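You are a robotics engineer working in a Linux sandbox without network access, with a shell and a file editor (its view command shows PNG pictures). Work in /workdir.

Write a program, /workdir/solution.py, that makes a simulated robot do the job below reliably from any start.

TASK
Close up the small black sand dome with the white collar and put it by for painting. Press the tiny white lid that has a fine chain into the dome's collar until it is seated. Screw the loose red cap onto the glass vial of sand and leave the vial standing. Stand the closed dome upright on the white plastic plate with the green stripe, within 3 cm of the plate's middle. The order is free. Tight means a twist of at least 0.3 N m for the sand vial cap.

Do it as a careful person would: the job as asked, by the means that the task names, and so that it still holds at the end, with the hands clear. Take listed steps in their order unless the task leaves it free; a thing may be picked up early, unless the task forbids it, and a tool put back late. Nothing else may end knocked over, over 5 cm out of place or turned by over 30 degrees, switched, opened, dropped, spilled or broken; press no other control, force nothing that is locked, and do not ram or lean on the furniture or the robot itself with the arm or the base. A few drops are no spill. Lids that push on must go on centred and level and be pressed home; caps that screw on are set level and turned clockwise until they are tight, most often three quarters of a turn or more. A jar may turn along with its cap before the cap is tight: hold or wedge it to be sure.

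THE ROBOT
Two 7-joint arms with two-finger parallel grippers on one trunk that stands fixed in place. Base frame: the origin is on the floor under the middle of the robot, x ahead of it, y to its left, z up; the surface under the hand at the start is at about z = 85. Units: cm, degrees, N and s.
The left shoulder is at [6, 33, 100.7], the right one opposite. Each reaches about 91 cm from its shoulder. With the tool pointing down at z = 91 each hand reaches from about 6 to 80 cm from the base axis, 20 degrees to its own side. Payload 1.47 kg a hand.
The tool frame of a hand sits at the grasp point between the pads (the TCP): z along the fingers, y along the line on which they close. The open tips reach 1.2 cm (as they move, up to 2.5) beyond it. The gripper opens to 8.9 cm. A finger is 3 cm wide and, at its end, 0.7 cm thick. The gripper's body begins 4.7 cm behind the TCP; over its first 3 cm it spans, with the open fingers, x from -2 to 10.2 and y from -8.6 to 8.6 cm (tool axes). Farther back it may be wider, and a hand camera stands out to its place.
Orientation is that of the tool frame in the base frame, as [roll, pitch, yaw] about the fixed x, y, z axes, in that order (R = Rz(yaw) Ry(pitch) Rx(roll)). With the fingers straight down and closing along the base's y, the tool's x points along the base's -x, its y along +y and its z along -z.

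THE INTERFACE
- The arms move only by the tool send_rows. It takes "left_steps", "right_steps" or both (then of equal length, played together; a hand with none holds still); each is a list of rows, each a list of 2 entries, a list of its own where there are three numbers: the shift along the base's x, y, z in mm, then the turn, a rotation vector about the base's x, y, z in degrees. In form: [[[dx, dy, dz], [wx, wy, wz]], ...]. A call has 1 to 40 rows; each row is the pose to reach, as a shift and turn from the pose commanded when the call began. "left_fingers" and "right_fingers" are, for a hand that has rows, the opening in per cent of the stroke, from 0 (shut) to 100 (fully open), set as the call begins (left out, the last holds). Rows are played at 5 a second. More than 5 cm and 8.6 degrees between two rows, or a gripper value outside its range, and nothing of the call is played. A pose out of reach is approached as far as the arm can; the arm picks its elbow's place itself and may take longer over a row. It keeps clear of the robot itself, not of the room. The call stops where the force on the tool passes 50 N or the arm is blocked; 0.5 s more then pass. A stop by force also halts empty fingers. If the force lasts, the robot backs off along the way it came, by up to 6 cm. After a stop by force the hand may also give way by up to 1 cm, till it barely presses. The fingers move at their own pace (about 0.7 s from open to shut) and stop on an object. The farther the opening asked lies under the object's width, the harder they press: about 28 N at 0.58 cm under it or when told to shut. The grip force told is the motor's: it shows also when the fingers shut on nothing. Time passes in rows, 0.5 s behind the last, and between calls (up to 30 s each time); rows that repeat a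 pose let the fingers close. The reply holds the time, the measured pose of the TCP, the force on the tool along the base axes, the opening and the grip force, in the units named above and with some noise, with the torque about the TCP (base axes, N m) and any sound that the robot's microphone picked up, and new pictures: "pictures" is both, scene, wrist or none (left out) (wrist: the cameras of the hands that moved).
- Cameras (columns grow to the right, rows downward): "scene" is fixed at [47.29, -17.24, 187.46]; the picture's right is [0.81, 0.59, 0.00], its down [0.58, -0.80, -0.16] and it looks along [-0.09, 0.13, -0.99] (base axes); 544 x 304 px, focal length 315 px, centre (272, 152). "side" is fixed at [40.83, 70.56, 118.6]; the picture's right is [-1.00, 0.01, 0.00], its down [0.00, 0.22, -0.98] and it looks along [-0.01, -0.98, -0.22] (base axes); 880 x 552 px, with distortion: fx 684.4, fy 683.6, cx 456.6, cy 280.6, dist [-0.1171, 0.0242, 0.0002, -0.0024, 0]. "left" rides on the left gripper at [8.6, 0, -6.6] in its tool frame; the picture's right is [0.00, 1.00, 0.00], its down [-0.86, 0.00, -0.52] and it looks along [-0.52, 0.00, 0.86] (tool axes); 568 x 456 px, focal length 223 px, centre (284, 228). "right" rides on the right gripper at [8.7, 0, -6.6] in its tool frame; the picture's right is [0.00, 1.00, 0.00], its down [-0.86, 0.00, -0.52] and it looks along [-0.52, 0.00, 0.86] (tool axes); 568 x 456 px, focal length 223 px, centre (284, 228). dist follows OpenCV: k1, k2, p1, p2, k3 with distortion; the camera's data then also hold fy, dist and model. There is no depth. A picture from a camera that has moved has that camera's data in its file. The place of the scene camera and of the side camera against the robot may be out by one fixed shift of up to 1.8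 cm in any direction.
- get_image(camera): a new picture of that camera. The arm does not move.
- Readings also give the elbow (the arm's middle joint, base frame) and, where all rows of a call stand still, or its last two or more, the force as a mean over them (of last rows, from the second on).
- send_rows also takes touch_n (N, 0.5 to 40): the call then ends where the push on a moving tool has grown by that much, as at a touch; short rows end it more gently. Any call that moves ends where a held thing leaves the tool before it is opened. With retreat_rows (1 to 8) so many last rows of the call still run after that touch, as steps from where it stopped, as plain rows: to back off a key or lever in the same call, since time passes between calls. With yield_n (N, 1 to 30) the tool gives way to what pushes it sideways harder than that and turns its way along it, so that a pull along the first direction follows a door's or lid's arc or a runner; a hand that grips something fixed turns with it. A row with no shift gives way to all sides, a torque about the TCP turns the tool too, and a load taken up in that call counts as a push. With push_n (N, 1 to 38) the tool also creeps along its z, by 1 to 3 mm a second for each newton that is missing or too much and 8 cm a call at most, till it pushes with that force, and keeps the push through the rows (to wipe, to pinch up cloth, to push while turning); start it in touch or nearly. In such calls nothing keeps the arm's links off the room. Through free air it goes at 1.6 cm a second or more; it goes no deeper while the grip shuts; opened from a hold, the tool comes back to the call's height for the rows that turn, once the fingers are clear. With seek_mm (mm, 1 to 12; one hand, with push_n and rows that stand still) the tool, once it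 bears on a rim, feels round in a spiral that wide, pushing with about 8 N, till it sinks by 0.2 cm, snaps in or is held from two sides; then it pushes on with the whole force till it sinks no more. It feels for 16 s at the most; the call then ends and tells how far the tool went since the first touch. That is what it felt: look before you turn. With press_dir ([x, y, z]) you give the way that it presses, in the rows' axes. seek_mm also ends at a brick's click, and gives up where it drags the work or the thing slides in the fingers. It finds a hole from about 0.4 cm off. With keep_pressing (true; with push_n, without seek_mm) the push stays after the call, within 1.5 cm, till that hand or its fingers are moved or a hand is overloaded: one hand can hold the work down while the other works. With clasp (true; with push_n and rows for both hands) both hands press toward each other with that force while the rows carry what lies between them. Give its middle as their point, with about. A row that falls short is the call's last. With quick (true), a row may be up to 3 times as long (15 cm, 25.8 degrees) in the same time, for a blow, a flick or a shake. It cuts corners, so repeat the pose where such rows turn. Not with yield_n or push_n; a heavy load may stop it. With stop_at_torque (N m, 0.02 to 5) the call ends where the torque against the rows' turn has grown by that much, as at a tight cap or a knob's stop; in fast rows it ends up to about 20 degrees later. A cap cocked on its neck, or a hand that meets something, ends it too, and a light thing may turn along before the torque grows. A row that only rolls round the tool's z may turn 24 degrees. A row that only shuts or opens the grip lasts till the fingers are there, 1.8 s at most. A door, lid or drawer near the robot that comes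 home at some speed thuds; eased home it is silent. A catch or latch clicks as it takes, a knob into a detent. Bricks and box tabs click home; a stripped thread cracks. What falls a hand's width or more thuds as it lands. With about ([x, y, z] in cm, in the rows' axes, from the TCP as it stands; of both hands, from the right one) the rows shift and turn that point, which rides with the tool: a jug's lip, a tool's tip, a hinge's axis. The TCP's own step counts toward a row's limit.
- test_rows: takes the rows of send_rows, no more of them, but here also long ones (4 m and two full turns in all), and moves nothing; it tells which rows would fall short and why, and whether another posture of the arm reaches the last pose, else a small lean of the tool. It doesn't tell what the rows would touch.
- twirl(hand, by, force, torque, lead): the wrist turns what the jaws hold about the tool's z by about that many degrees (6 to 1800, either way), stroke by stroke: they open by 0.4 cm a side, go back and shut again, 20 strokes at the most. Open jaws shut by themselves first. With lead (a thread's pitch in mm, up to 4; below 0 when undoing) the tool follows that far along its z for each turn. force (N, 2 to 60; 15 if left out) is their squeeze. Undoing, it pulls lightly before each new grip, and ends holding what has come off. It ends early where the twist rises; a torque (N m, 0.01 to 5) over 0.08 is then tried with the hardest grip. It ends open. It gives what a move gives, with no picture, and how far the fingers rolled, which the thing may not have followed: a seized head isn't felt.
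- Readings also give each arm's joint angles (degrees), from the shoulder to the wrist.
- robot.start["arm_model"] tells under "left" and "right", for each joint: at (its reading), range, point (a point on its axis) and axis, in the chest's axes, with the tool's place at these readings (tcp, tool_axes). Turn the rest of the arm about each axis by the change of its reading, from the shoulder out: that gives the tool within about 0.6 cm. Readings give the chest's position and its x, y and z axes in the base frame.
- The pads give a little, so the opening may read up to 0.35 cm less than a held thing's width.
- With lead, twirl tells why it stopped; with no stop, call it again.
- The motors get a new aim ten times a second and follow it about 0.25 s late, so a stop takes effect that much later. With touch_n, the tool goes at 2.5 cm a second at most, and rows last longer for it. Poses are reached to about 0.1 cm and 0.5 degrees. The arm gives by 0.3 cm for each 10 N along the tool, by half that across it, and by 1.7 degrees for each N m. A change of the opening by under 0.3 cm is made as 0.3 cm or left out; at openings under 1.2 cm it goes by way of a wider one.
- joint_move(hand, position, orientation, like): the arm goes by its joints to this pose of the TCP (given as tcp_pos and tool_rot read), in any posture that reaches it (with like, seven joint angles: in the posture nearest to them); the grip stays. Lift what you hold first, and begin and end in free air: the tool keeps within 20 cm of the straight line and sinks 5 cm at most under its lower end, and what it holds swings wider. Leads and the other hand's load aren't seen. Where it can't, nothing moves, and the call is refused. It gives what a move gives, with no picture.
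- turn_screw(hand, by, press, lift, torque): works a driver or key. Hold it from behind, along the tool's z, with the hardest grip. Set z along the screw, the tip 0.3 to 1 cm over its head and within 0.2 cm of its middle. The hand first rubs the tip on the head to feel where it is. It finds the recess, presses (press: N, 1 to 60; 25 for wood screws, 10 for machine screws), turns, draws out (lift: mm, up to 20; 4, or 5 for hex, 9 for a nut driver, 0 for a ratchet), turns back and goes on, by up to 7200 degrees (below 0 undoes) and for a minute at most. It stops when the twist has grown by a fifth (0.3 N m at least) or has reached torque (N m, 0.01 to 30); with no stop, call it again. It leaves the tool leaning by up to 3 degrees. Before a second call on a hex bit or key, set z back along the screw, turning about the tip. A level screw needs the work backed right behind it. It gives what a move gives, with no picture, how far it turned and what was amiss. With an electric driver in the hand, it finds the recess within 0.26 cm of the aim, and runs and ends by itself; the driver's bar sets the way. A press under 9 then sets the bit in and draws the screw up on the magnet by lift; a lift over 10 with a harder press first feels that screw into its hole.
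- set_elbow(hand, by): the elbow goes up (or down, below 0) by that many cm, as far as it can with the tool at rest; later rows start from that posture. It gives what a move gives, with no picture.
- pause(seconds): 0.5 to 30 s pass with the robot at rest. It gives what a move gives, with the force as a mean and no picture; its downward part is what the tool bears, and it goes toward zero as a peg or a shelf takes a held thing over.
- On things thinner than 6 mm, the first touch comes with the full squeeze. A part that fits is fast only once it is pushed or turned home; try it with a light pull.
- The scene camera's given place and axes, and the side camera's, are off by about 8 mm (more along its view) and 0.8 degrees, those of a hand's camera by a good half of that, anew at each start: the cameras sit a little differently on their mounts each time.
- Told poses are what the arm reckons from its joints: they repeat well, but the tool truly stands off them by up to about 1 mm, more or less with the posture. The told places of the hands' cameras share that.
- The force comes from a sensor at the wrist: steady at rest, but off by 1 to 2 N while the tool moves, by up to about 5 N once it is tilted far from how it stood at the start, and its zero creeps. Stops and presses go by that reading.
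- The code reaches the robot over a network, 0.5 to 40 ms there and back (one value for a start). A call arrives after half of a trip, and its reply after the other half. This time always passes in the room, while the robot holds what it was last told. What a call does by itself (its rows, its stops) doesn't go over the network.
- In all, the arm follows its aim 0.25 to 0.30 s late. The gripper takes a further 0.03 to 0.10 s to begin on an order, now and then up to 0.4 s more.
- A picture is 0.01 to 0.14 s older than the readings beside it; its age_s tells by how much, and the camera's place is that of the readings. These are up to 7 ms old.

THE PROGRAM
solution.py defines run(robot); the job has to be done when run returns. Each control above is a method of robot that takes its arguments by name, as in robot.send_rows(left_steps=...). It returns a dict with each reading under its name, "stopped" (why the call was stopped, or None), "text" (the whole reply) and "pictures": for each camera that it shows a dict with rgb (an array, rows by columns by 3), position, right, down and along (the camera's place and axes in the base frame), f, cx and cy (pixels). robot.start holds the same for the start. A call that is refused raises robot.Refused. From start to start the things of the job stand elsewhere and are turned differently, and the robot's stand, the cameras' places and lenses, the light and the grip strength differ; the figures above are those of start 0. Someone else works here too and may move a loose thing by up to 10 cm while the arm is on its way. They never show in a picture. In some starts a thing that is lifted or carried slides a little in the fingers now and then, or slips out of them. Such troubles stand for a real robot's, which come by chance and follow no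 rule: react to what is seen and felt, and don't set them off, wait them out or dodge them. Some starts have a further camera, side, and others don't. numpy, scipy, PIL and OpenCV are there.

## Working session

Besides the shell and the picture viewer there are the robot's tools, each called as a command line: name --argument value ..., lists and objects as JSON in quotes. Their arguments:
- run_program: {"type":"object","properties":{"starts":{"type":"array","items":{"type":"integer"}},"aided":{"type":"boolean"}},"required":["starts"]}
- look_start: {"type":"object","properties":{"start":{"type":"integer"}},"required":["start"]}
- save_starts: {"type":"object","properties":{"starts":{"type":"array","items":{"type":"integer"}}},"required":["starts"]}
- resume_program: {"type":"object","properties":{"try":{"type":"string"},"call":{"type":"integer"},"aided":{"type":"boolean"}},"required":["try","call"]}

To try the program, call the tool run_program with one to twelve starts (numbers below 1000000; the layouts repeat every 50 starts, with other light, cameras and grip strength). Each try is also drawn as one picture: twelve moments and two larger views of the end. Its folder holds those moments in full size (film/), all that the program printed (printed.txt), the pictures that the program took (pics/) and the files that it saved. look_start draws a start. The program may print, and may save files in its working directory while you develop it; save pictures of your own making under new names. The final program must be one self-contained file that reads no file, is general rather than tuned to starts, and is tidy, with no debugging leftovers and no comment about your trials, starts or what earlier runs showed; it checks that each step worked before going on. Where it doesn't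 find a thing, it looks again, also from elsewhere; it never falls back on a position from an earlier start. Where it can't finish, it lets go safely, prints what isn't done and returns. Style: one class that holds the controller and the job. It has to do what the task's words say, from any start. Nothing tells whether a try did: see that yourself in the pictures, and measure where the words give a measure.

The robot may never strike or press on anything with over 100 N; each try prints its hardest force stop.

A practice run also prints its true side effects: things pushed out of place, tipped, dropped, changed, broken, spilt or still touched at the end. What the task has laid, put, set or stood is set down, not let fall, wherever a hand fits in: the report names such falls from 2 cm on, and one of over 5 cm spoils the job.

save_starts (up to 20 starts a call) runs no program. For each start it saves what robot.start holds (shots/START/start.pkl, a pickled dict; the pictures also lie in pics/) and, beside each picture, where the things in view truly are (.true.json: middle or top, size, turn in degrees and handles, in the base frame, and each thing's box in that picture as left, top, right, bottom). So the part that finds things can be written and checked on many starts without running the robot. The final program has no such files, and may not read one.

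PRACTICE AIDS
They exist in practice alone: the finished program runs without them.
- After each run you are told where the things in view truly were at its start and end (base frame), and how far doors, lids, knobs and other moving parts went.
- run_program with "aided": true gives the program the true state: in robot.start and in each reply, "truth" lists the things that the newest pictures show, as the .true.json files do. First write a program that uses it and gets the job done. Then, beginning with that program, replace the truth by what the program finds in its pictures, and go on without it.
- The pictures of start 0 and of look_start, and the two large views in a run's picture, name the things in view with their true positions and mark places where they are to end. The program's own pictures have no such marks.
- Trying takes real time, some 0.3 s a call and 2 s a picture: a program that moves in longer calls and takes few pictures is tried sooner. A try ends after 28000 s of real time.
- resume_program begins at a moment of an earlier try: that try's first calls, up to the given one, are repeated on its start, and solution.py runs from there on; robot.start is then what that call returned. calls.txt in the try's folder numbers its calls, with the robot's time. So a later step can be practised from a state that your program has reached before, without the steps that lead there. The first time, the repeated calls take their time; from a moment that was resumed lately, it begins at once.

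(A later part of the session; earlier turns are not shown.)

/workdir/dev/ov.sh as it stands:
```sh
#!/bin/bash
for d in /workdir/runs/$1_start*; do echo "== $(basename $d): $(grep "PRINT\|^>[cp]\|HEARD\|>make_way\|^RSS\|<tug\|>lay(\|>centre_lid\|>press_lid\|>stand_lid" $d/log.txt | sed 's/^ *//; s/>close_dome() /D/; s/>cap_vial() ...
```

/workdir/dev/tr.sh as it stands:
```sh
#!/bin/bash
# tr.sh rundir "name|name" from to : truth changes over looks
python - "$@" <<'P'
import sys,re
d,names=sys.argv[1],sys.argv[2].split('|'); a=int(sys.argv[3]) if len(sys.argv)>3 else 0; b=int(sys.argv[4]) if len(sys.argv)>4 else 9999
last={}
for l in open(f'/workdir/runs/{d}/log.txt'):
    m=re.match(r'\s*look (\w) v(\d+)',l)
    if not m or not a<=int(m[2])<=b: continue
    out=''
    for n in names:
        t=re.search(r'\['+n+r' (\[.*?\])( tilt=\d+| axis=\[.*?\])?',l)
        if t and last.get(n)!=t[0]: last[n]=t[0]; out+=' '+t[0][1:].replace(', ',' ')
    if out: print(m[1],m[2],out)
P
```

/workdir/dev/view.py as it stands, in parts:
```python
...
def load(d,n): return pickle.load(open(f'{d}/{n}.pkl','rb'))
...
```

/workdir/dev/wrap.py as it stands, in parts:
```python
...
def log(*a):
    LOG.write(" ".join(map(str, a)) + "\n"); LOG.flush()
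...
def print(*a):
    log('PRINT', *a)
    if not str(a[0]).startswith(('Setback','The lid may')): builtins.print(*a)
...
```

```bash
cd /workdir; cat > dev/ov2.sh <<'E'
#!/bin/bash
/workdir/dev/ov.sh $1 | cut -c1-700
for d in /workdir/runs/$1_start*; do echo "$(basename $d | sed 's/.*start//') guide $(grep "<guide" $d/log.txt | sed 's/.*= \(.\).*/\1/' | tr -d '\n') push $(grep "<push_down" $d/log.txt | sed 's/.*= \([-0-9.]*\).*/\1/' | tr '\n' ' ') rim $(grep "<feel_collar" $d/log.txt | sed 's/.* \(8[0-9.]*\) *\].*/\1/' | tr '\n' ' ') T $(python -c "import pickle;print(round(pickle.load(open('$d/state.pkl','rb'))['table'],2))") $(/workdir/dev/tr.sh $(basename $d) lid | tail -1 | cut -d' ' -f4-) $(/workdir/dev/tr.sh $(basename $d) cap | tail -1| cut -d' ' -f4-)"; done
E
chmod +x dev/ov2.sh; dev/ov2.sh 054
```

```text
== 054_start105: D#26 tugF tugT stand D#109 centre D#132 press HEARD snap D#148 V#156 way#169 lay#183 V#187 V#260 P#267 All done. RSS 299 CPU 115.273203676 
== 054_start107: D#27 tugF tugF tugT stand D#139 centre D#161 press HEARD snap D#177 V#185 V#257 P#263 lay#303 P#307 All done. RSS 300 CPU 105.748192227 
== 054_start108: D#26 !the dome is not where it was D#50 tugT stand D#121 centre D#139 press HEARD snap D#155 V#163 way#176 lay#193 V#197 V#276 P#282 All done. RSS 297 CPU 127.016635465 
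== 054_start109: D#24 !the fingers missed the lid D#72 !the fingers missed the lid D#107 !the fingers missed the lid D#145 !the fingers missed the lid D#183 !(left hand): LEFT D#221 !the fingers missed the lid D#264 !the fingers missed the lid D#302 !the fingers missed the lid D#338 !the fingers missed the lid D#376 !something is in the way of the lid D#408 !the fingers missed the lid D#444 lay#478 !the fingers missed the lid D#497 tugT stand D#558 centre D#576 press HEARD snap D#592 V#600 !the cap does not sit on the thread lay#645 V#649 V#724 P#730 lay#767 P#771 All done. RSS 297 CPU 391.119192462 
== 054_start110: D#28 tugT stand D#88 centre D#108 press HEARD snap D#124 V#132 !(right hand): LEFT V#154 V#234 P#240 lay#277 P#281 All done. RSS 299 CPU 101.647782285 
== 054_start111: D#24 tugT stand D#87 centre stand D#126 press D#151 stand D#178 press D#203 stand D#230 press HEARD snap D#251 V#259 !(right hand): LEFT V#281 V#362 P#368 lay#406 P#410 All done. RSS 298 CPU 123.770009857 
== 054_start78: D#26 tugT stand D#91 centre D#109 press HEARD snap D#125 V#133 V#206 P#212 lay#252 P#256 All done. RSS 300 CPU 102.919928839 
== 054_start79: D#27 tugF tugT stand D#114 centre D#133 press HEARD snap D#149 V#157 V#229 P#235 lay#272 P#276 All done. RSS 296 CPU 111.137793236 
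105 guide FFTT push 0.06 0.65 0.66  rim 89.35  T 85.03 lid [44.3 -27.5 89.5] tilt=1 cap [51.2 -13.2 91.4] tilt=0
107 guide FFTT push -0.04 0.67 0.68  rim 89.34  T 85.0 lid [47.6 -21.4 89.5] tilt=1 cap [47.3 5.8 91.4] tilt=0
108 guide TT push -0.02 0.69 0.66  rim 89.34  T 85.0 lid [33.8 -26.4 89.5] tilt=1 cap [45.3 1.3 91.4] tilt=0
109 guide TT push -0.05 -0.04 -0.00 0.02 -0.03 0.01 0.02 -0.02 0.02 -0.01 -0.00 0.01 -0.01 0.65 0.67  rim 89.38 89.39 89.36 89.39 89.38 89.38 89.39 89.39 89.4 89.38 89.38 89.39 89.38  T 85.03 lid [46.1 -33.9 89.5] tilt=1 cap [51.6 -17.6 91.4] tilt=0
110 guide FTT push -0.04 0.65 0.67  rim 89.39  T 85.1 lid [50.8 -31.2 89.5] tilt=1 cap [53.2 -12.7 91.4] tilt=0
111 guide FFFFF push 0.01 1.06 1.11 1.11 1.07 1.04 1.04 1.06 1.03 1.05 0.66 0.65  rim 89.38  T 85.03 lid [36.7 -29.2 89.5] tilt=1 cap [47.4 -8.1 91.4] tilt=0
78 guide TT push 0.02 0.65 0.65  rim 89.33  T 85.01 lid [35.9 8.8 89.5] tilt=1 cap [39.8 -17.8 91.4] tilt=0
79 guide TT push -0.19 0.67 0.68  rim 89.3  T 84.94 lid [42.5 11.6 89.5] tilt=2 cap [48.3 -20.7 91.4] tilt=0
```

```bash
cd /workdir; cat src/0_head.py src/1_arms.py src/2_eyes.py src/3_relief.py src/3b_room.py
```

```text
"""Close the sand dome, cap the sand vial and stand the dome on the plate."""
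import contextlib
import itertools
from collections import namedtuple
from types import SimpleNamespace

import cv2
import numpy as np
from scipy import ndimage
from scipy.optimize import least_squares
from scipy.spatial.transform import Rotation

UP = np.array([0.0, 0.0, 1.0])
SIDE = {"left": 1, "right": -1}
OTHER = {"left": "right", "right": "left"}
STROKE = 8.89
CELL, RISE = 0.2, 0.4
AREA = (np.array([20.0, -54.0]), np.array([90.0, 58.0]))
# Where the left hand looks over the bench from, as x, y, yaw and lean; the right hand mirrors it.
SURVEY = [(46, 24, 10, 0), (62, 26, 70, -25), (60, 10, 30, 10), (52, 16, 150, -10), (44, 2, 100, -25)]

# Turned shapes as (height along the axis, radius), in cm.
LID = np.array([(-0.66, 0.56), (0.0, 0.74), (0.25, 0.61), (0.39, 0.32)])
COLLAR = np.array([(0.0, 0.95)])
BODY = np.array([(-4.25, 2.2), (-2.0, 2.15), (-1.1, 1.8), (-0.4, 1.2)])
CAP = np.array([(-0.55, 1.45), (0.5, 1.45)])
VIAL = np.array([(0.1, 1.38), (5.0, 1.38), (6.6, 1.15)])
PLATE = np.array([12.0, 8.4])

# lies: the ways a thing may rest, as the shape to fit, its stuff, the height of its origin and its tilt;
# merit: the least fit that is believed; hang: how far it reaches below its origin when carried;
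# depth: how far the finger tips go past its origin.
Thing = namedtuple("Thing", "lies merit width height hang depth")
THINGS = {
    "dome": Thing([(COLLAR, "white", 4.35, 0), (COLLAR, "white", 4.75, 0)], 0.12, 4.3, 4.9, 4.35, 3.3),
    "vial": Thing([(VIAL, None, 0, 0), (CAP + [6.6, 0], "red", 0, 0)], 0.08, 2.8, 7.4, 0, -4.0),
    "cap": Thing([(CAP, "red", 0.55, 0), (CAP, "red", 1.45, 90)], 0.12, 2.9, 1.2, 1.5, 0.42),
    "lid": Thing([(LID, "white", -0.55, 76), (LID, "white", -0.35, 145)], 0.12, 1.4, 1.5, 3.7, 0.6),
    "plate": Thing([], 0.3, 0, 0, 0, 0)}
# The height and the yaws of the tool for a close look, where more than a plain one is needed.
SCANS = {"dome": (9.5, (40, 120, 200, 280)), "lid": (12, (40, 105, 170, 235))}
CHAIN = 3.2  # from the lid's flange to the middle of the bar at the chain's end
PLUG = 0.68  # from the lid's flange to its lower face
LID_YAW = 280  # of the left tool while the right camera watches the lid
# Two ways for the bar through the collar: along the bar in half lengths, height, and cm a row.
THREADING = [[(-0.95, 1, 0.3), (-0.95, 0.1, 0.15), (0.65, 0.1, 0.06), (0, -0.5, 0.08), (0, -2, 0.15)],
             [(-0.75, 1, 0.3), (-0.75, 0.22, 0.15), (0.5, 0.22, 0.05), (0, -0.5, 0.08), (0, -2, 0.15)]]
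# Ways of the lid's low edge into the collar: ahead of its middle, height, tilt in degrees, and rows to get there.
DIPPING = [(0.32, 0.5, 20, 0), (0.32, -0.13, 20, 8)]
LEVELLING = [(0.8, -0.12, 20, 10), (1.05, -0.14, 0, 14), (1.05, -0.25, 0, 3)]
PITCH = 0.4
TWIST = 0.38
HINDRANCE = 10


def unit(v):
    return np.asarray(v, float) / np.linalg.norm(v, axis=-1, keepdims=True)


def heading(yaw, tilt=90.0):
    """The direction with this bearing, so many degrees off the vertical."""
    yaw, tilt = np.radians(np.broadcast_arrays(yaw, tilt))
    return np.stack([np.cos(yaw) * np.sin(tilt), np.sin(yaw) * np.sin(tilt), np.cos(tilt)], axis=-1)


def attitude(angles):
    """Tool axes for (yaw, lean, roll). At zero the fingers point down, with the camera toward the robot."""
    yaw, lean, roll = angles
    return Rotation.from_euler("ZYX", [yaw, -lean, roll], degrees=True).as_matrix() * [-1, 1, -1]


def tip_reach(gap):
    """How far the finger tips stand beyond the TCP."""
    return np.sqrt(5.5 ** 2 - ((gap - 1.8) / 2) ** 2) - 3


def gripper_boxes(gap):
    """The gripper as boxes (x, y and z ranges) in the tool frame."""
    inner, tip = gap / 2, tip_reach(gap)
    finger = [(-1.5, 1.5, inner, inner + 0.7, tip - 3.8, tip),
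              (-0.8, 0.8, inner + 0.7, inner + 1.35, tip - 4.5, tip - 1),
              (-1.4, 1.4, inner + 0.3, inner + 1.8, tip - 6.5, tip - 3.8)]
    finger += [(-0.7, 0.7, inner + 1.5 + 0.9 * k, inner + 2.4 + 0.9 * k, tip - 6.3 - 0.5 * k, tip - 4.9 - 0.5 * k)
               for k in range(4)]
    mirrored = [(x0, x1, -y1, -y0, z0, z1) for x0, x1, y0, y1, z0, z1 in finger]
    body = [(-2.3, 2.3, -5.1, 5.1, -8, -4.6), (-3.7, 3.7, -5, 5, -17, -8),
            (-5.6, -3.3, -1.7, 1.7, -12, -8.3), (7.4, 11, -1.3, 1.3, -10, -5.8), (-4.8, 4.8, -4.8, 4.8, -29, -17)]
    return np.array(finger + mirrored + body).reshape(-1, 3, 2)


class Job:
    class Setback(Exception):
        """A step did not go as planned."""

    def __init__(self, robot):
        self.robot, self.state = robot, robot.start
        self.random = np.random.default_rng(0)
        self.aim = {hand: (None, np.zeros(3)) for hand in SIDE}
        self.mount = {hand: np.zeros(6) for hand in SIDE}
        self.matches = {hand: [] for hand in SIDE}
        self.overview = {hand: [] for hand in SIDE}
        self.held = {hand: None for hand in SIDE}
        self.table, self.rim = 85.0, None
        self.relief = np.zeros(self.cell(AREA[1]), np.float32)
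        self.places, self.views, self.chosen, self.misses, self.tried = {}, [], [], [], []
        self.threaded = self.seated = self.tight = self.upset = False
        self.sound, self.sides = "", itertools.cycle((100, 340, 220))
        self.map_room()
        for hand in SIDE:
            self.aim_here(hand)

    # ---- the arms ----

    def pose(self, hand):
        return (np.array(self.state[hand + "_tcp_pos"], float),
                Rotation.from_euler("xyz", self.state[hand + "_tool_rot"], degrees=True).as_matrix())

    def gap(self, hand):
        return self.state[hand + "_finger_gap"]

    def aim_here(self, hand):
        place, axes = self.pose(hand)
        angles = Rotation.from_matrix(axes * [-1, 1, -1]).as_euler("ZYX", degrees=True) * [1, -1, 1]
        angles[0] += 360 * np.round((self.aim[hand][1][0] - angles[0]) / 360)
        self.aim[hand] = place, angles

    @staticmethod
    def line(start, goal, step=4.0, turn=8.0):
        """Poses (place and angles in one) that lead straight from start to goal."""
        count = int(max(np.linalg.norm(goal[:3] - start[:3]) / step, np.linalg.norm(goal[3:] - start[3:]) / turn)) + 1
        return np.linspace(start, goal, count + 1)[1:]

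    def follow(self, hand, way, gap=None, hold=1, **options):
        """Go along poses. Returns whether a touch or twist that was asked for ended the move."""
        way = np.vstack([way] + [way[-1]] * hold)
        if gap is not None:
            options[hand + "_fingers"] = float(np.clip(100 * gap / STROKE, 0, 100))
        most = 20 if np.ptp(way[:, 3:], axis=0).sum() > 150 else 40
        for part in np.split(way, range(most, len(way), most)):
            base, back = self.aim[hand][0], attitude(self.aim[hand][1]).T
            rows = [[(10 * (pose[:3] - base)).tolist(),
                     Rotation.from_matrix(attitude(pose[3:]) @ back).as_rotvec(degrees=True).tolist()] for pose in part]
            self.state = self.robot.send_rows(**{hand + "_steps": rows}, **options)
            self.aim[hand] = part[-1, :3], part[-1, 3:]
            stopped, self.sound = self.state["stopped"], self.state.get("heard") or self.sound
            if stopped:
                self.aim_here(hand)
                if "left the tool" in stopped or not options.keys() & {"touch_n", "stop_at_torque"}:
                    raise self.Setback(stopped)
                return True
        place, axes = self.pose(hand)
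        twist = Rotation.from_matrix(axes @ attitude(way[-1, 3:]).T).magnitude()
        if np.linalg.norm(place - way[-1, :3]) > 1.2 or twist > 0.1:
            self.aim_here(hand)
            raise self.Setback(f"the {hand} hand fell short")
        return False

    def move(self, hand, place=None, angles=None, step=4.0, turn=8.0, **options):
        start = np.concatenate(self.aim[hand])
        goal = np.concatenate([start[:3] if place is None else place, start[3:] if angles is None else angles])
        return self.follow(hand, self.line(start, goal, step, turn), **options)

    def shift(self, hand, by, **options):
        return self.move(hand, self.aim[hand][0] + by, **options)

    def fingers(self, hand, gap):
        self.move(hand, gap=gap, hold=4)

    def holds(self, hand, name):
        return self.state[hand + "_finger_force"] > 4 and -0.3 < self.gap(hand) - THINGS[name].width < 0.2

    @staticmethod
    def span(hand, place, angles):
        """The way from the shoulder to the wrist."""
        return place - 24.7 * attitude(angles)[:, 2] - [6, 33 * SIDE[hand], 100.7]

    def spare_reach(self, hand, place, angles):
        span, along = self.span(hand, place, angles), attitude(angles)[:, 2]
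        return 62.5 - np.hypot(np.linalg.norm(np.cross(span, along)) - 7.6, span @ along)

    def ease(self, hand, place, height=5):
        """The reach that a hand has to spare over a place on the bench, with its fingers down."""
        return self.spare_reach(hand, np.append(place[:2], self.table + height), np.zeros(3))

    def reaches(self, hand, place, angles):
        return (self.spare_reach(hand, place, angles) > 0 and np.linalg.norm(self.span(hand, place, angles)) > 24
                and 20 <= angles[0] * SIDE[hand] <= 290)

    @staticmethod
    def inward(hand, place):
        """The bearing from a place to the arm's shoulder, counted as for the left arm."""
        return np.degrees(np.arctan2(33 - SIDE[hand] * place[1], 6 - place[0])) % 360

    def straighten(self, hand, place, angles):
        """Go by the joints to the usual posture: the elbow over the line from shoulder to hand, no joint near its end."""
        inward = self.inward(hand, place)
        like = [180 - inward, 10, 0, 100, 0, 90, np.clip(SIDE[hand] * angles[0] - inward, -170, 170)]
        with contextlib.suppress(self.robot.Refused):
            self.state = self.robot.joint_move(
                hand=hand, position=place.tolist(), like=[float(angle) for angle in like],
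                orientation=Rotation.from_matrix(attitude(angles)).as_euler("xyz", degrees=True).tolist())
            self.aim[hand] = place, angles
            if self.state["stopped"]:
                self.aim_here(hand)

    def unwind(self, hand):
        """Free an arm whose wrist has flipped or that has run into the end of a joint."""
        joints, (place, angles) = np.array(self.state[hand + "_joint angles"]), self.aim[hand]
        if joints[5] < 0 or abs(joints[::2]).max() > 170:
            with contextlib.suppress(self.Setback):
                self.move(hand, np.append(place[:2], self.table + 27), angles - [30 * np.sign(joints[6]) * SIDE[hand], 0, 0])
            self.straighten(hand, *self.rest(hand))

    def rest(self, hand):
        return np.array([32, 40 * SIDE[hand], self.table + 28]), np.array([90.0 * SIDE[hand], 0, 0])

    def park(self, hand):
        place, angles = self.rest(hand)
        if np.linalg.norm(self.aim[hand][0] - place) > 1:
            self.travel(hand, place, angles)
            joints = self.state[hand + "_joint angles"]
            if abs(joints[2]) > 25 or joints[5] < 0:
                self.straighten(hand, place, angles)

    # ---- pictures and the cameras' mounts ----

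    def look(self, hand):
        return self.take_in(hand, self.robot.get_image(camera=hand)["pictures"][hand])

    def take_in(self, hand, picture):
        u, _, v = np.linalg.svd(np.column_stack([picture["right"], picture["down"], picture["along"]]))
        view = SimpleNamespace(
            hand=hand, log=np.log(np.float32(picture["rgb"]) + 12), told=(np.array(picture["position"], float), u @ v),
            lens=np.array([[picture["f"], 0, picture["cx"] - 0.5], [0, picture["f"], picture["cy"] - 0.5], [0, 0, 1]]),
            tool=self.pose(hand), gap=self.gap(hand), drift=0)
        view.grey = view.log.mean(2)
        view.free = self.free_pixels(view)
        return view

    def free_pixels(self, view, margin=4):
        """Where the gripper does not hide the scene."""
        mask = np.ones(view.grey.shape, np.uint8)
        place, axes = view.tool
        for box in gripper_boxes(view.gap)[:14]:
            corners = np.array(list(itertools.product(*box))) @ axes.T + place
            cv2.fillConvexPoly(mask, cv2.convexHull(self.project(view, corners).round().astype(np.int32)), 0)
        mask[int(len(mask) * 0.86):] = 0
        return cv2.erode(mask, None, iterations=margin if self.mount[view.hand].any() else 20)

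    def camera(self, view, mount=None):
        """The camera's place and axes, corrected for how it sits on its mount."""
        mount = self.mount[view.hand] if mount is None else mount
        place, axes = view.told
        return place + view.drift + axes @ mount[:3], axes @ Rotation.from_rotvec(mount[3:6]).as_matrix()

    def project(self, view, points):
        place, axes = self.camera(view)
        seen = (np.asarray(points) - place) @ (view.lens @ axes.T).T
        return seen[..., :2] / np.maximum(seen[..., 2:], 0.5)

    def plane(self, view, z):
        """The homography from (x, y) on the level plane at z to the view's pixels."""
        place, axes = self.camera(view)
        return view.lens @ axes.T @ np.column_stack([[1, 0, 0], [0, 1, 0], z * UP - place])

    def flatten(self, view, image, z, grid, outside=0, how=cv2.INTER_LINEAR):
        """An image of the view, drawn onto a grid (corner, cell, shape) on the level plane at z."""
        (x, y), cell, shape = grid
        onto = self.plane(view, z) @ [[0, cell, x], [cell, 0, y], [0, 0, 1]]
        flat = cv2.warpPerspective(image, onto, shape[::-1], flags=how | cv2.WARP_INVERSE_MAP, borderValue=[outside] * 4)
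        flat[np.add.outer(onto[2, 1] * np.arange(shape[0]), onto[2, 0] * np.arange(shape[1])) + onto[2, 2] < 1] = outside
        return flat

    @staticmethod
    def grain(grey, size=2.0):
        """The fine texture of an image, with its contrast evened out."""
        fine = grey - cv2.GaussianBlur(grey, (0, 0), size)
        return fine / np.sqrt(cv2.GaussianBlur(fine * fine, (0, 0), size * 1.5) + 0.004 ** 2)

    def match_table(self, one, two, coarse):
        """Rays, in each camera's axes, to the same patches of the table top."""
        places = [self.camera(view)[0] for view in (one, two)]
        cell = coarse * (max(places[0][2], places[1][2]) - self.table) / one.lens[0, 0]
        size = int(520 / coarse)
        corner = (places[0] + places[1])[:2] / 2 - cell * size / 2
        grid, flats, shared = (corner, cell, (size, size)), [], 1
        for view, place in zip((one, two), places):
            blur = 0.8 * cell * view.lens[0, 0] / (place[2] - self.table)
            flat = self.flatten(view, cv2.GaussianBlur(view.grey, (0, 0), blur), self.table, grid)
            flats.append(np.uint8(np.clip(128 + 45 * self.grain(flat, 3.0), 0, 255)))
            shared = shared & self.flatten(view, view.free, self.table, grid)
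        spots = np.argwhere(cv2.erode(shared, np.ones((25, 25), np.uint8))[::10, ::10])[:, ::-1].astype(np.float32) * 10
        if len(spots) < 10:
            return None
        ahead = cv2.calcOpticalFlowPyrLK(*flats, spots, None, winSize=(25, 25), maxLevel=1)[0]
        back, _, error = cv2.calcOpticalFlowPyrLK(*flats[::-1], ahead, None, winSize=(25, 25), maxLevel=1)
        good = (np.linalg.norm(back - spots, axis=1) < 0.3) & (error[:, 0] < 32)
        rays = []
        for view, found in ((one, spots), (two, ahead)):
            place, axes = self.camera(view)
            points = np.column_stack([corner + found[good, ::-1] * cell, np.full(good.sum(), self.table)])
            rays.append((points - place) @ axes)
        return *(SimpleNamespace(told=view.told, drift=0) for view in (one, two)), *rays, cell

    def fit_mount(self, hand, matches):
        """Fit a camera's mount, and the table's height until a touch has told it, so that matched rays meet on the table."""
        def misses(values):
            found = [values[:6] / [3, 3, 3, 0.03, 0.03, 0.03]]
            for one, two, rays1, rays2, cell in matches:
                spots = []
                for view, rays in ((one, rays1), (two, rays2)):
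                    place, axes = self.camera(view, values)
                    rays = rays @ axes.T
                    spots.append(place + rays * ((self.table + values[6:].sum() - place[2]) / rays[:, 2:]))
                found.append((spots[0] - spots[1])[:, :2].ravel() / cell)
            return np.concatenate(found)

        values = self.mount[hand] if self.rim else np.append(self.mount[hand], 0)
        for scale in (1, 0.25):
            values = least_squares(misses, values, loss="cauchy", f_scale=scale,
                                   x_scale=[1, 1, 1, 0.03, 0.03, 0.03, 1][:len(values)]).x
        self.mount[hand], self.table = values[:6], self.table + values[6:].sum()

    def calibrate(self, views, rounds=(1,)):
        """Improve one hand's camera mount with the table top as these views show it, from coarse to fine."""
        hand = views[0].hand
        for coarse in rounds:
            matches = [self.match_table(one, two, coarse) for one, two in itertools.combinations(views, 2)]
            matches = self.matches[hand] + [match for match in matches if match]
            self.fit_mount(hand, matches)
        self.matches[hand] = matches
        for view in views:
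            view.free = self.free_pixels(view)

    # ---- the relief of the table ----

    def sweep(self, views, deep):
        """Give each view the height of what its pixels show, by trying level planes against the other views."""
        rows, columns = views[0].grey.shape
        marks, nearness = [], np.append(np.arange(0.995, 1.09, 0.005), 1.09 * 1.012 ** np.arange(75))
        if deep:
            nearness = np.append(np.arange(0.26, 0.97, 0.02), nearness)
        for view in views:
            soft = cv2.GaussianBlur(view.log, (0, 0), 0.7)
            grey = soft.mean(2)
            marks.append(np.dstack([0.5 * self.grain(grey), 2 * (grey - np.median(grey[view.free > 0])),
                                    4 * (soft[..., 0] - soft[..., 2]), 9 * (1 - view.free)]).astype(np.float32))
        for view, own in zip(views, marks):
            room = self.camera(view)[0][2] - self.table
            levels = self.table + room * (1 - 1 / nearness)
            best, view.heights = np.full((2, rows, columns), 1.3, np.float32)
            view.heights[:] = np.nan
            for z in levels:
                first, second = np.full((2, rows, columns), 3, np.float32)
                back = np.linalg.inv(self.plane(view, z))
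                for other, theirs in zip(views, marks):
                    if other is not view:
                        moved = cv2.warpPerspective(theirs, self.plane(other, z) @ back, (columns, rows),
                                                    flags=cv2.INTER_LINEAR | cv2.WARP_INVERSE_MAP, borderValue=[9] * 4)
                        cost = cv2.blur(np.minimum(cv2.transform(cv2.absdiff(moved, own), np.ones((1, 4))), 2), (7, 7))
                        first, second = np.minimum(first, cost), np.minimum(second, np.maximum(first, cost))
                cost = (first + second) / 2 + 0.04 * (z > self.table + 1.8) + 0.02 * (z < self.table - 0.5)
                better = (cost < best) & (view.free > 0)
                best[better], view.heights[better] = cost[better], z
            view.heights = cv2.medianBlur(np.nan_to_num(view.heights), 5)
            view.heights[view.heights == 0] = np.nan

    def fuse(self, views, low, high, growth):
        """Redraw the relief between two corners, wherever enough swept views see it; it may rise by so much."""
        first, last = (np.clip(self.cell(corner), 0, self.relief.shape) for corner in (low, high))
        window = np.s_[first[0]:last[0], first[1]:last[1]]
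        grid = (AREA[0] + first * CELL, CELL, tuple(last - first))
        relief, sure = np.zeros(grid[2], np.float32), np.zeros(grid[2], bool)
        ceiling = ndimage.maximum_filter(self.relief[window], 5) + growth
        for height in np.arange(0, 19, 0.15):
            z = self.table + height
            below = z - np.array([self.flatten(view, view.heights, z, grid, np.nan, cv2.INTER_NEAREST) for view in views])
            slack = 0.2 + 0.03 * height
            hits, free = (abs(below) < slack).sum(0), (below > slack).sum(0)
            solid = (hits >= 2 + (height > 12)) & (hits > 2 * free) & ((free == 0) | (height < 6) | (hits >= 4))
            solid &= height < ceiling
            relief[solid] = height - np.where(abs(below) < slack, below, 0).sum(0)[solid] / hits[solid]
            sure |= solid
        self.relief[window][sure] = relief[sure]

    @staticmethod
    def cell(point):
        return np.round((np.asarray(point)[..., :2] - AREA[0]) / CELL).astype(int)

    def round_about(self, name, margin):
        """The cells that a thing covers where it was last seen."""
        spots = AREA[0] + np.stack(np.indices(self.relief.shape), axis=-1) * CELL
        return np.linalg.norm(spots - self.places[name][:2], axis=2) < THINGS[name].width / 2 + margin

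    def note(self, name, pose):
        """Keep where a thing is now, and clear the relief where it was."""
        if name in self.places:
            self.relief[self.round_about(name, 0.7)] = 0
        self.places[name] = pose
        self.map_room()

    def map_room(self, without=(), floor=0.0):
        """Work out, level by level, how far each cell is from whatever stands there, but for some things."""
        relief = cv2.morphologyEx(self.relief, cv2.MORPH_OPEN, np.ones((2, 2), np.uint8))
        relief = cv2.morphologyEx(relief, cv2.MORPH_CLOSE, np.ones((5, 5), np.uint8))
        patches, _ = ndimage.label(relief > 1.5)
        relief[(patches > 0) & (np.bincount(patches.ravel())[patches] < 45)] = 0
        for name in self.places:
            relief[self.round_about(name, 0.7)] = 0
        for name in self.places.keys() - set(without) - {held.name for held in self.held.values() if held}:
            relief = np.maximum(relief, self.round_about(name, 0.1) * THINGS[name].height)
        self.room = []
        for height in np.arange(0, 22, RISE):
            solid = np.uint8(relief > max(height - RISE, floor + 0.4))
            self.room.append(np.minimum(cv2.distanceTransform(1 - solid, cv2.DIST_L2, 5), 50)
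                             - cv2.distanceTransform(solid, cv2.DIST_L2, 3).clip(0, 50))
        self.room = np.array(self.room) * np.float32(CELL)

    @staticmethod
    def skin(boxes):
        """Points over the faces of boxes."""
        points = []
        for box in boxes:
            pitch = 0.35 if np.ptp(box, axis=1).prod() < 25 else 0.9
            block = np.stack(np.meshgrid(*[np.linspace(*span, int(np.ptp(span) / pitch) + 2) for span in box]), axis=-1)
            face = np.ones(block.shape[:3], bool)
            face[1:-1, 1:-1, 1:-1] = False
            points.append(block[face])
        return np.vstack(points)

    def leeway(self, points):
        """How far each point is, sideways, from the nearest obstacle."""
        index = np.column_stack([(points[:, 2] - self.table) / RISE, (points[:, :2] - AREA[0]) / CELL])
        return ndimage.map_coordinates(self.room, index.T, order=1, mode="nearest")

    def clearance(self, hand, skin, place, angles):
        """The least leeway of the gripper and of the underside of what it holds."""
        points, held = skin @ attitude(angles).T, self.held[hand]
        if held:
            thing = THINGS[held.name]
            under = heading(np.arange(0, 360, 20)) * thing.width / 2 - thing.hang * UP
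            points = np.vstack([points, attitude(angles) @ held.spot + under])
        return self.leeway(points + place).min()

    def choose(self, hand, gap, options, way=UP):
        """Of grasps (place, angles, cost) that are come at from this way, the best in reach, with its whole cost."""
        skin, rated = self.skin(gripper_boxes(gap)), []
        for place, angles, cost in options:
            if self.reaches(hand, place, angles):
                axes = attitude(angles)
                back = -unit(axes[:, 2] * [1, 1, 0]) if way is None else way
                leeway = np.min([self.leeway(skin @ axes.T + place + back * far) for far in (0, 1, 2.5, 5)], axis=0)
                cost += (np.clip(0.6 - leeway, 0, 1.2) ** 2).sum()
                cost += 12 * sum(np.linalg.norm(place - at) < 2 and abs(angles - how).max() < 4 for at, how in self.misses)
                rated.append((place, angles, cost))
        place, angles, cost = min(rated, key=lambda option: option[2], default=(None, None, np.inf))
        self.chosen = [(place, angles)] if rated else []
        return place, angles, cost

    def route(self, hand, start, goal, z, bend, step):
        """Poses up to z, across and down. The tool swings round only while it hangs down, and stays in reach."""
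        ends = [np.concatenate([end[:2], [max(end[2], z)], end[3:]]) for end in (start, goal)]
        between = [part * ends[1] + (1 - part) * ends[0] for part in (0.3, 0.7)]
        for pose, end in zip(between, ends):
            pose[:3] += bend * heading(np.degrees(np.arctan2(*(goal - start)[1::-1])) + 90)
            if abs(goal[3] - start[3]) > 65:
                pose[3:] = end[3], *np.clip(end[4:], -20, 20)
        way = np.vstack([self.line(*pair, step) for pair in itertools.pairwise([start, ends[0], *between, ends[1], goal])])
        for pose in way[:-1]:
            pose[:3] += heading(SIDE[hand] * self.inward(hand, pose)) * max(0, -self.spare_reach(hand, pose[:3], pose[3:]))
        return way

    def travel(self, hand, place, angles, gap=None):
        """Go to a pose through free air, no higher than need be; a load goes round things rather than over them."""
        gap, bends, step = (None, (0, 6, -6, 12, -12), 2.0) if self.held[hand] else (gap, (0,), 3.5)
        skin = self.skin(gripper_boxes(max(self.gap(hand), gap or 0)))
        start, goal = np.concatenate(self.aim[hand]), np.concatenate([place, angles])
        for z, bend in itertools.product(np.arange(min(start[2], goal[2], self.table + 28), self.table + 29), bends):
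            level = [pose for pose in self.route(hand, start, goal, z, bend, 1.5) if pose[2] > z - 0.01]
            room = [self.clearance(hand, skin, pose[:3] - UP, pose[3:]) for pose in level]
            if min(room) > min(1.5, room[0] - 0.1, room[-1] - 0.1) > 0 and (not bend or np.min(level, axis=0)[0] > 33):
                break
        else:
            bend = 0
        self.follow(hand, self.route(hand, start, goal, z, bend, step), gap)
        if abs(self.state[hand + "_joint angles"][2]) > 40:
            self.state = self.robot.set_elbow(hand=hand, by=25)
```

```bash
cd /workdir; cat src/4_find.py src/5_fit.py src/6_locate.py
```

```text
    # ---- finding the things ----

    def likeness(self, view, stuff):
        """How much each pixel looks like this stuff, from 0 to 1."""
        def ramp(values, no, yes):
            return np.clip((values - no) / (yes - no), 0, 1)

        if stuff == "plate or dome":
            return np.max([self.likeness(view, part) for part in ("white", "green", "black")], axis=0)
        red, green, blue = cv2.split(view.log)
        wood = (view.free > 0) & (red - blue > 0.3)
        warm, light = red - blue - np.median((red - blue)[wood]) + 0.58, view.grey - np.median(view.grey[wood])
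        if stuff == "black":
            return ramp(light, -0.5, -1.3)
        if stuff == "red":
            return ramp(red - green, 0.3, 0.65)
        if stuff == "green":
            return ramp(green - red, 0.0, 0.08) * ramp(green - blue, 0.08, 0.2)
        if stuff == "wood":
            return ramp(abs(warm - 0.58), 0.25, 0.12) * ramp(abs(light), 0.5, 0.25)
        white = ramp(abs(warm), 0.5, 0.15) * ramp(light, -0.7, -0.1)
        if stuff == "white":
            return white
        if stuff == "small white":
            height = np.nan_to_num(view.heights) - np.float32(self.table)
            return white * ramp(height, 0.7, 1.1) * ramp(height, 2.6, 2.1)
        around = [cv2.medianBlur(np.uint8(np.clip(image * 80 + 128, 0, 255)), 71) / np.float32(80) - 1.6
                  for image in (light, warm)]
        return (ramp(np.maximum((around[0] - light) / 0.3, (around[1] - warm) / 0.15), 0.15, 1)
                * ramp(light, -1.3, -0.9) * ramp(warm, 0.1, 0.25) * ramp(red - green, 0.45, 0.3))

    def section(self, views, stuff, height):
        """How much the views agree that this stuff fills each cell at this height."""
        grid = (AREA[0], CELL, self.relief.shape)
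        seen = np.sort([self.flatten(view, np.where(view.free, self.likeness(view, stuff), np.float32(np.nan)),
                                     self.table + height, grid, np.nan) for view in views], axis=0)
        count = (~np.isnan(seen)).sum(0)
        lower = np.arange(len(views))[:, None, None] < (count + 1) // 2
        return np.where(count >= 2, np.where(lower, seen, 0).sum(0) / np.maximum((count + 1) // 2, 1), 0).astype(np.float32)

    @staticmethod
    def band(image, inner, outer):
        """The mean over a ring round each cell."""
        reach = np.arange(-int(outer / CELL), int(outer / CELL) + 1) * CELL
        radius = np.hypot(*np.meshgrid(reach, reach))
        ring = np.float32((radius >= inner) & (radius <= outer))
        return cv2.filter2D(image, -1, ring / ring.sum())

    @staticmethod
    def oblong(image):
        """How much the image stands out, round each cell, in the shape of the plate."""
        spots = (np.stack(np.indices((85, 85)), axis=-1) - 42) * CELL
        found = []
        for angle in range(0, 180, 6):
            beyond = (abs(spots @ heading([angle, angle + 90])[:, :2].T) - PLATE / 2).max(2)
            inside, outside = np.float32(beyond < 0), np.float32((beyond > 0) & (beyond < 1))
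            found.append(cv2.filter2D(image, -1, inside / inside.sum() - outside / outside.sum()))
        return np.max(found, axis=0)

    def spot(self, views, name):
        """Places where the thing may be, with their merit, the best first."""
        def blob(stuff, height, inner, outer):
            cut = self.section(views, stuff, height)
            return self.band(cut, 0, inner) - self.band(cut, outer, outer * 1.4)

        if name == "dome":
            merit = np.minimum(blob("black", 2.0, 2.0, 2.9) * 1.5, self.band(self.section(views, "white", 4.4), 0.6, 0.9) * 1.5)
        elif name == "cap":
            merit = blob("red", 0.8, 1.2, 1.9)
        elif name == "vial":
            merit = np.maximum(sum(blob("sand", height, 1.3, 2.0) for height in (1, 3, 5)) / 3, blob("red", 6.9, 1.2, 1.9))
        elif name == "plate":
            stripe = self.band(self.section(views, "green", 0.4), 0, 5)
            merit = self.oblong(self.section(views, "plate or dome", 0.4)) * np.minimum(0.4 + 40 * stripe, 1)
        else:
            merit = np.maximum(blob("small white", 1.0, 0.5, 1.1), blob("small white", 1.4, 0.5, 1.1))
        peaks = np.argwhere((merit == ndimage.maximum_filter(merit, 15)) & (merit > 0.15))
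        return sorted(((merit[tuple(peak)], AREA[0] + peak * CELL) for peak in peaks), key=lambda found: -found[0])

    # ---- fitting shapes to the pictures ----

    @staticmethod
    def sample(image, pixels):
        pixels = np.float32(pixels).reshape(len(pixels), -1, 2)
        return cv2.remap(image, pixels[..., 0], pixels[..., 1], cv2.INTER_LINEAR)

    def outline(self, view, shape, centres, axes):
        """For each pose of a turned shape: its middle in the view, points round its outline and their normals."""
        one = unit(np.cross(axes, [0.31, 0.23, 0.11]))
        turn = heading(np.arange(0, 360, 15))[:, :2]
        rim = np.einsum("tk,knd->ntd", turn, np.array([one, np.cross(axes, one)]))
        rims = np.concatenate([(centres + axes * height)[:, None] + rim * radius for height, radius in shape], axis=1)
        pixels = self.project(view, rims)
        middle = pixels.mean(1, keepdims=True)
        ways = heading(np.arange(0, 360, 7.5))[:, :2]
        reach = ((pixels - middle) @ ways.T).max(1)[:, None] / np.maximum(ways @ ways.T, 1e-3)
        return middle, middle + reach.min(2)[..., None] * ways, ways[reach.argmin(2)]

    def judge(self, views, shape, stuff):
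        """A function that tells, for each view, how well poses (x, y, z, bearing, tilt) fit the edges in it."""
        images = []
        for view in views:
            red, _, blue = cv2.split(view.log)
            colour = view.log[..., 0] - view.log[..., 1] if stuff == "red" else red - blue
            like = np.ones_like(red) if stuff is None else self.likeness(view, stuff)
            images.append(cv2.GaussianBlur(np.dstack([view.grey, 1.5 * colour, like, np.float32(view.free)]), (0, 0), 0.6))

        def merits(poses):
            found = []
            for view, image in zip(views, images):
                middle, rim, normals = self.outline(view, shape, poses[:, :3], heading(poses[:, 3], poses[:, 4]))
                near, far, inside = (self.sample(image, pixels) for pixels in
                                     (rim - 0.8 * normals, rim + 0.8 * normals, rim - 2.0 * normals))
                edge = np.sqrt(np.linalg.norm(near[..., :2] - far[..., :2], axis=2) + 0.02) - 0.15
                found.append((edge * inside[..., 2] * far[..., 3] - 0.15 * (1 - inside[..., 2])).mean(1))
            return np.array(found)

        return merits

    def climb(self, merits, guess, spread, leash=0):
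        """The best pose near a guess, by random search, with its merit. The leash is the cost of straying."""
        kept, merit = np.empty((0, len(guess))), np.empty(0)
        for k in range(22):
            seeds = kept[self.random.integers(len(kept), size=80)] if k else np.tile(guess, (240, 1))
            tries = seeds + self.random.normal(size=seeds.shape) * spread * 0.84 ** k
            kept = np.vstack([kept, tries])
            merit = np.append(merit, merits(tries).mean(0) - ((tries - guess) ** 2 * leash).sum(1))
            best = np.argsort(-merit)[:12]
            kept, merit = kept[best], merit[best]
        return kept.mean(0), merit[0]

    # ---- locating ----

    def survey(self, hand):
        """Look over one half of the bench from above."""
        self.park(OTHER[hand])
        views = []
        for x, y, yaw, lean in SURVEY:
            place = np.array([x, y * SIDE[hand], self.table + 24])
            self.travel(hand, place, np.array([yaw * SIDE[hand], lean, 0.0]), STROKE)
            views.append(self.look(hand))
        if not self.matches[hand]:
            self.calibrate(views, rounds=(4, 2, 1))
        self.sweep(views, deep=True)
        self.overview[hand] = views
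        self.fuse(self.overview["left"] + self.overview["right"], *AREA, 20)
        self.map_room()

    def scan(self, hand, spot, height, yaws, gap=STROKE):
        """Pictures from above a spot, from several sides."""
        skin, views = self.skin(gripper_boxes(gap)), []
        yaws = SIDE[hand] * np.array(yaws, float)
        for yaw in yaws[::1 if abs(yaws[0] - self.aim[hand][1][0]) < abs(yaws[-1] - self.aim[hand][1][0]) else -1]:
            place, angles = np.append(spot[:2], self.table + height) + 3 * heading(yaw), np.array([yaw, 0, 0])
            while self.spare_reach(hand, place, angles) < 0:
                place = place + heading(SIDE[hand] * self.inward(hand, place))
            while place[2] < self.table + 24 and self.clearance(hand, skin, place - UP, angles) < 1:
                place = place + UP
            self.travel(hand, place, angles, gap)
            views.append(self.look(hand))
        self.views = views
        return views

    def fit(self, views, name, spot):
        """The pose (x, y, z, bearing, tilt) of a thing that the views show near a spot, with its merit."""
        if name == "plate":
            return np.append(spot, self.table + 0.4), 1
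        pixels = [self.project(view, [[*spot, self.table + 1]]) for view in views]
        views = [view for view, pixel in zip(views, pixels) if self.sample(view.free, pixel)[0, 0]][:4] or views
        found, base = [], self.table
        if name == "lid":
            base += ndimage.median_filter(self.relief, 3)[tuple(self.cell(spot))]
        for shape, stuff, height, tilt in THINGS[name].lies:
            merits = self.judge(views, shape, stuff)
            for bearing in range(0, 360, 90) if tilt else [0]:
                guess = np.array([*spot, base + height, bearing, tilt])
                found.append(self.climb(merits, guess, np.array([0.22, 0.22, 0.1, 30 * (tilt > 0), 0]), [0, 0, 0.25, 0, 0]))
        return max(found, key=lambda fitted: fitted[1])

    def shows(self, point, stuff):
        """Whether the last close views show this stuff round a point."""
        ring = point + 0.25 * heading(np.arange(0, 360, 30))
        return np.median([self.sample(self.likeness(view, stuff), self.project(view, ring)) for view in self.views]) > 0.5

    def find(self, views, name, near=(6, 0), within=80):
        """Poses that the thing may have, as far as these views tell, with their merit, the best first."""
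        found = []
        for merit, spot in [found for found in self.spot(views, name) if np.linalg.norm(found[1] - near) < within][:5]:
            pose, shaped = self.fit(views, name, spot)
            found.append((merit * shaped, pose))
        return sorted(found, key=lambda rated: -rated[0])

    def has_chain(self, views, lid):
        """Whether a chain or its bar lies beside the lid."""
        merits, guess = self.bar_judge(views), lid[:3] - 1.5 * heading(lid[3]) * (lid[4] > 30) - 0.5 * UP
        return any(self.climb(merits, np.append(guess, [bearing, 90]), np.array([1, 1, 0.05, 30, 0]),
                              [0.01, 0.01, 1, 0, 0])[1] > 0.08 for bearing in range(0, 180, 30))

    def orient_cap(self, cap):
        """The cap's pose with its axis toward the closed face. The open face shows by the shadow inside it."""
        if cap[4]:
            wrong = "cap" in self.places and heading(*cap[3:]) @ heading(*self.places["cap"][3:]) < 0
        else:
            ring = cap[:3] + 0.55 * UP + 1.05 * heading(np.arange(0, 360, 15))
            wrong = np.median([np.ptp(self.sample(view.log, self.project(view, ring))[..., 0]) for view in self.views]) > 0.4
        return np.append(cap[:3], [cap[3] + 180, 180 - cap[4]]) if wrong else cap

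    def inspect(self, hand, name, spot):
        """Look for a thing closely round a spot. Returns its pose, or None."""
        for _ in range(3):
            views = self.scan(hand, spot, *SCANS.get(name, (12, (50, 130, 210))))
            if len(self.matches[hand]) < 40:
                self.calibrate(views)
            if name == "lid":
                self.sweep(views, deep=False)
                self.fuse(views, spot[:2] - 12, spot[:2] + 12, 2)
            near = [pose for merit, pose in self.find(views, name, spot[:2], 13)
                    if merit > THINGS[name].merit and (name != "lid" or self.has_chain(views, pose))]
            if not near:
                return None
            if np.linalg.norm(near[0][:2] - spot[:2]) < 3:
                return self.orient_cap(near[0]) if name == "cap" else near[0]
            spot = near[0]
        return None

    def candidates(self, name):
        """Spots to look for a thing at: where it was last, then what the surveys suggest, old and new."""
        if name in self.places:
            yield self.places[name]
        for fresh in (False, True):
            for hand in SIDE if fresh else ():
                self.survey(hand)
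            for _, pose in self.find(self.overview["left"] + self.overview["right"], name)[:3]:
                yield pose

    def locate(self, hand, name):
        for spot in self.candidates(name):
            self.park(OTHER[hand])
            pose = self.inspect(hand, name, spot)
            if pose is not None:
                self.note(name, pose)
                return pose
        raise self.Setback(f"the {name} is not to be found")

    def take_stock(self):
        for hand in SIDE:
            self.survey(hand)
        for name in ("dome", "vial", "cap", "plate"):
            for _, pose in self.find(self.overview["left"] + self.overview["right"], name)[:1]:
                self.note(name, pose)
        return True
```

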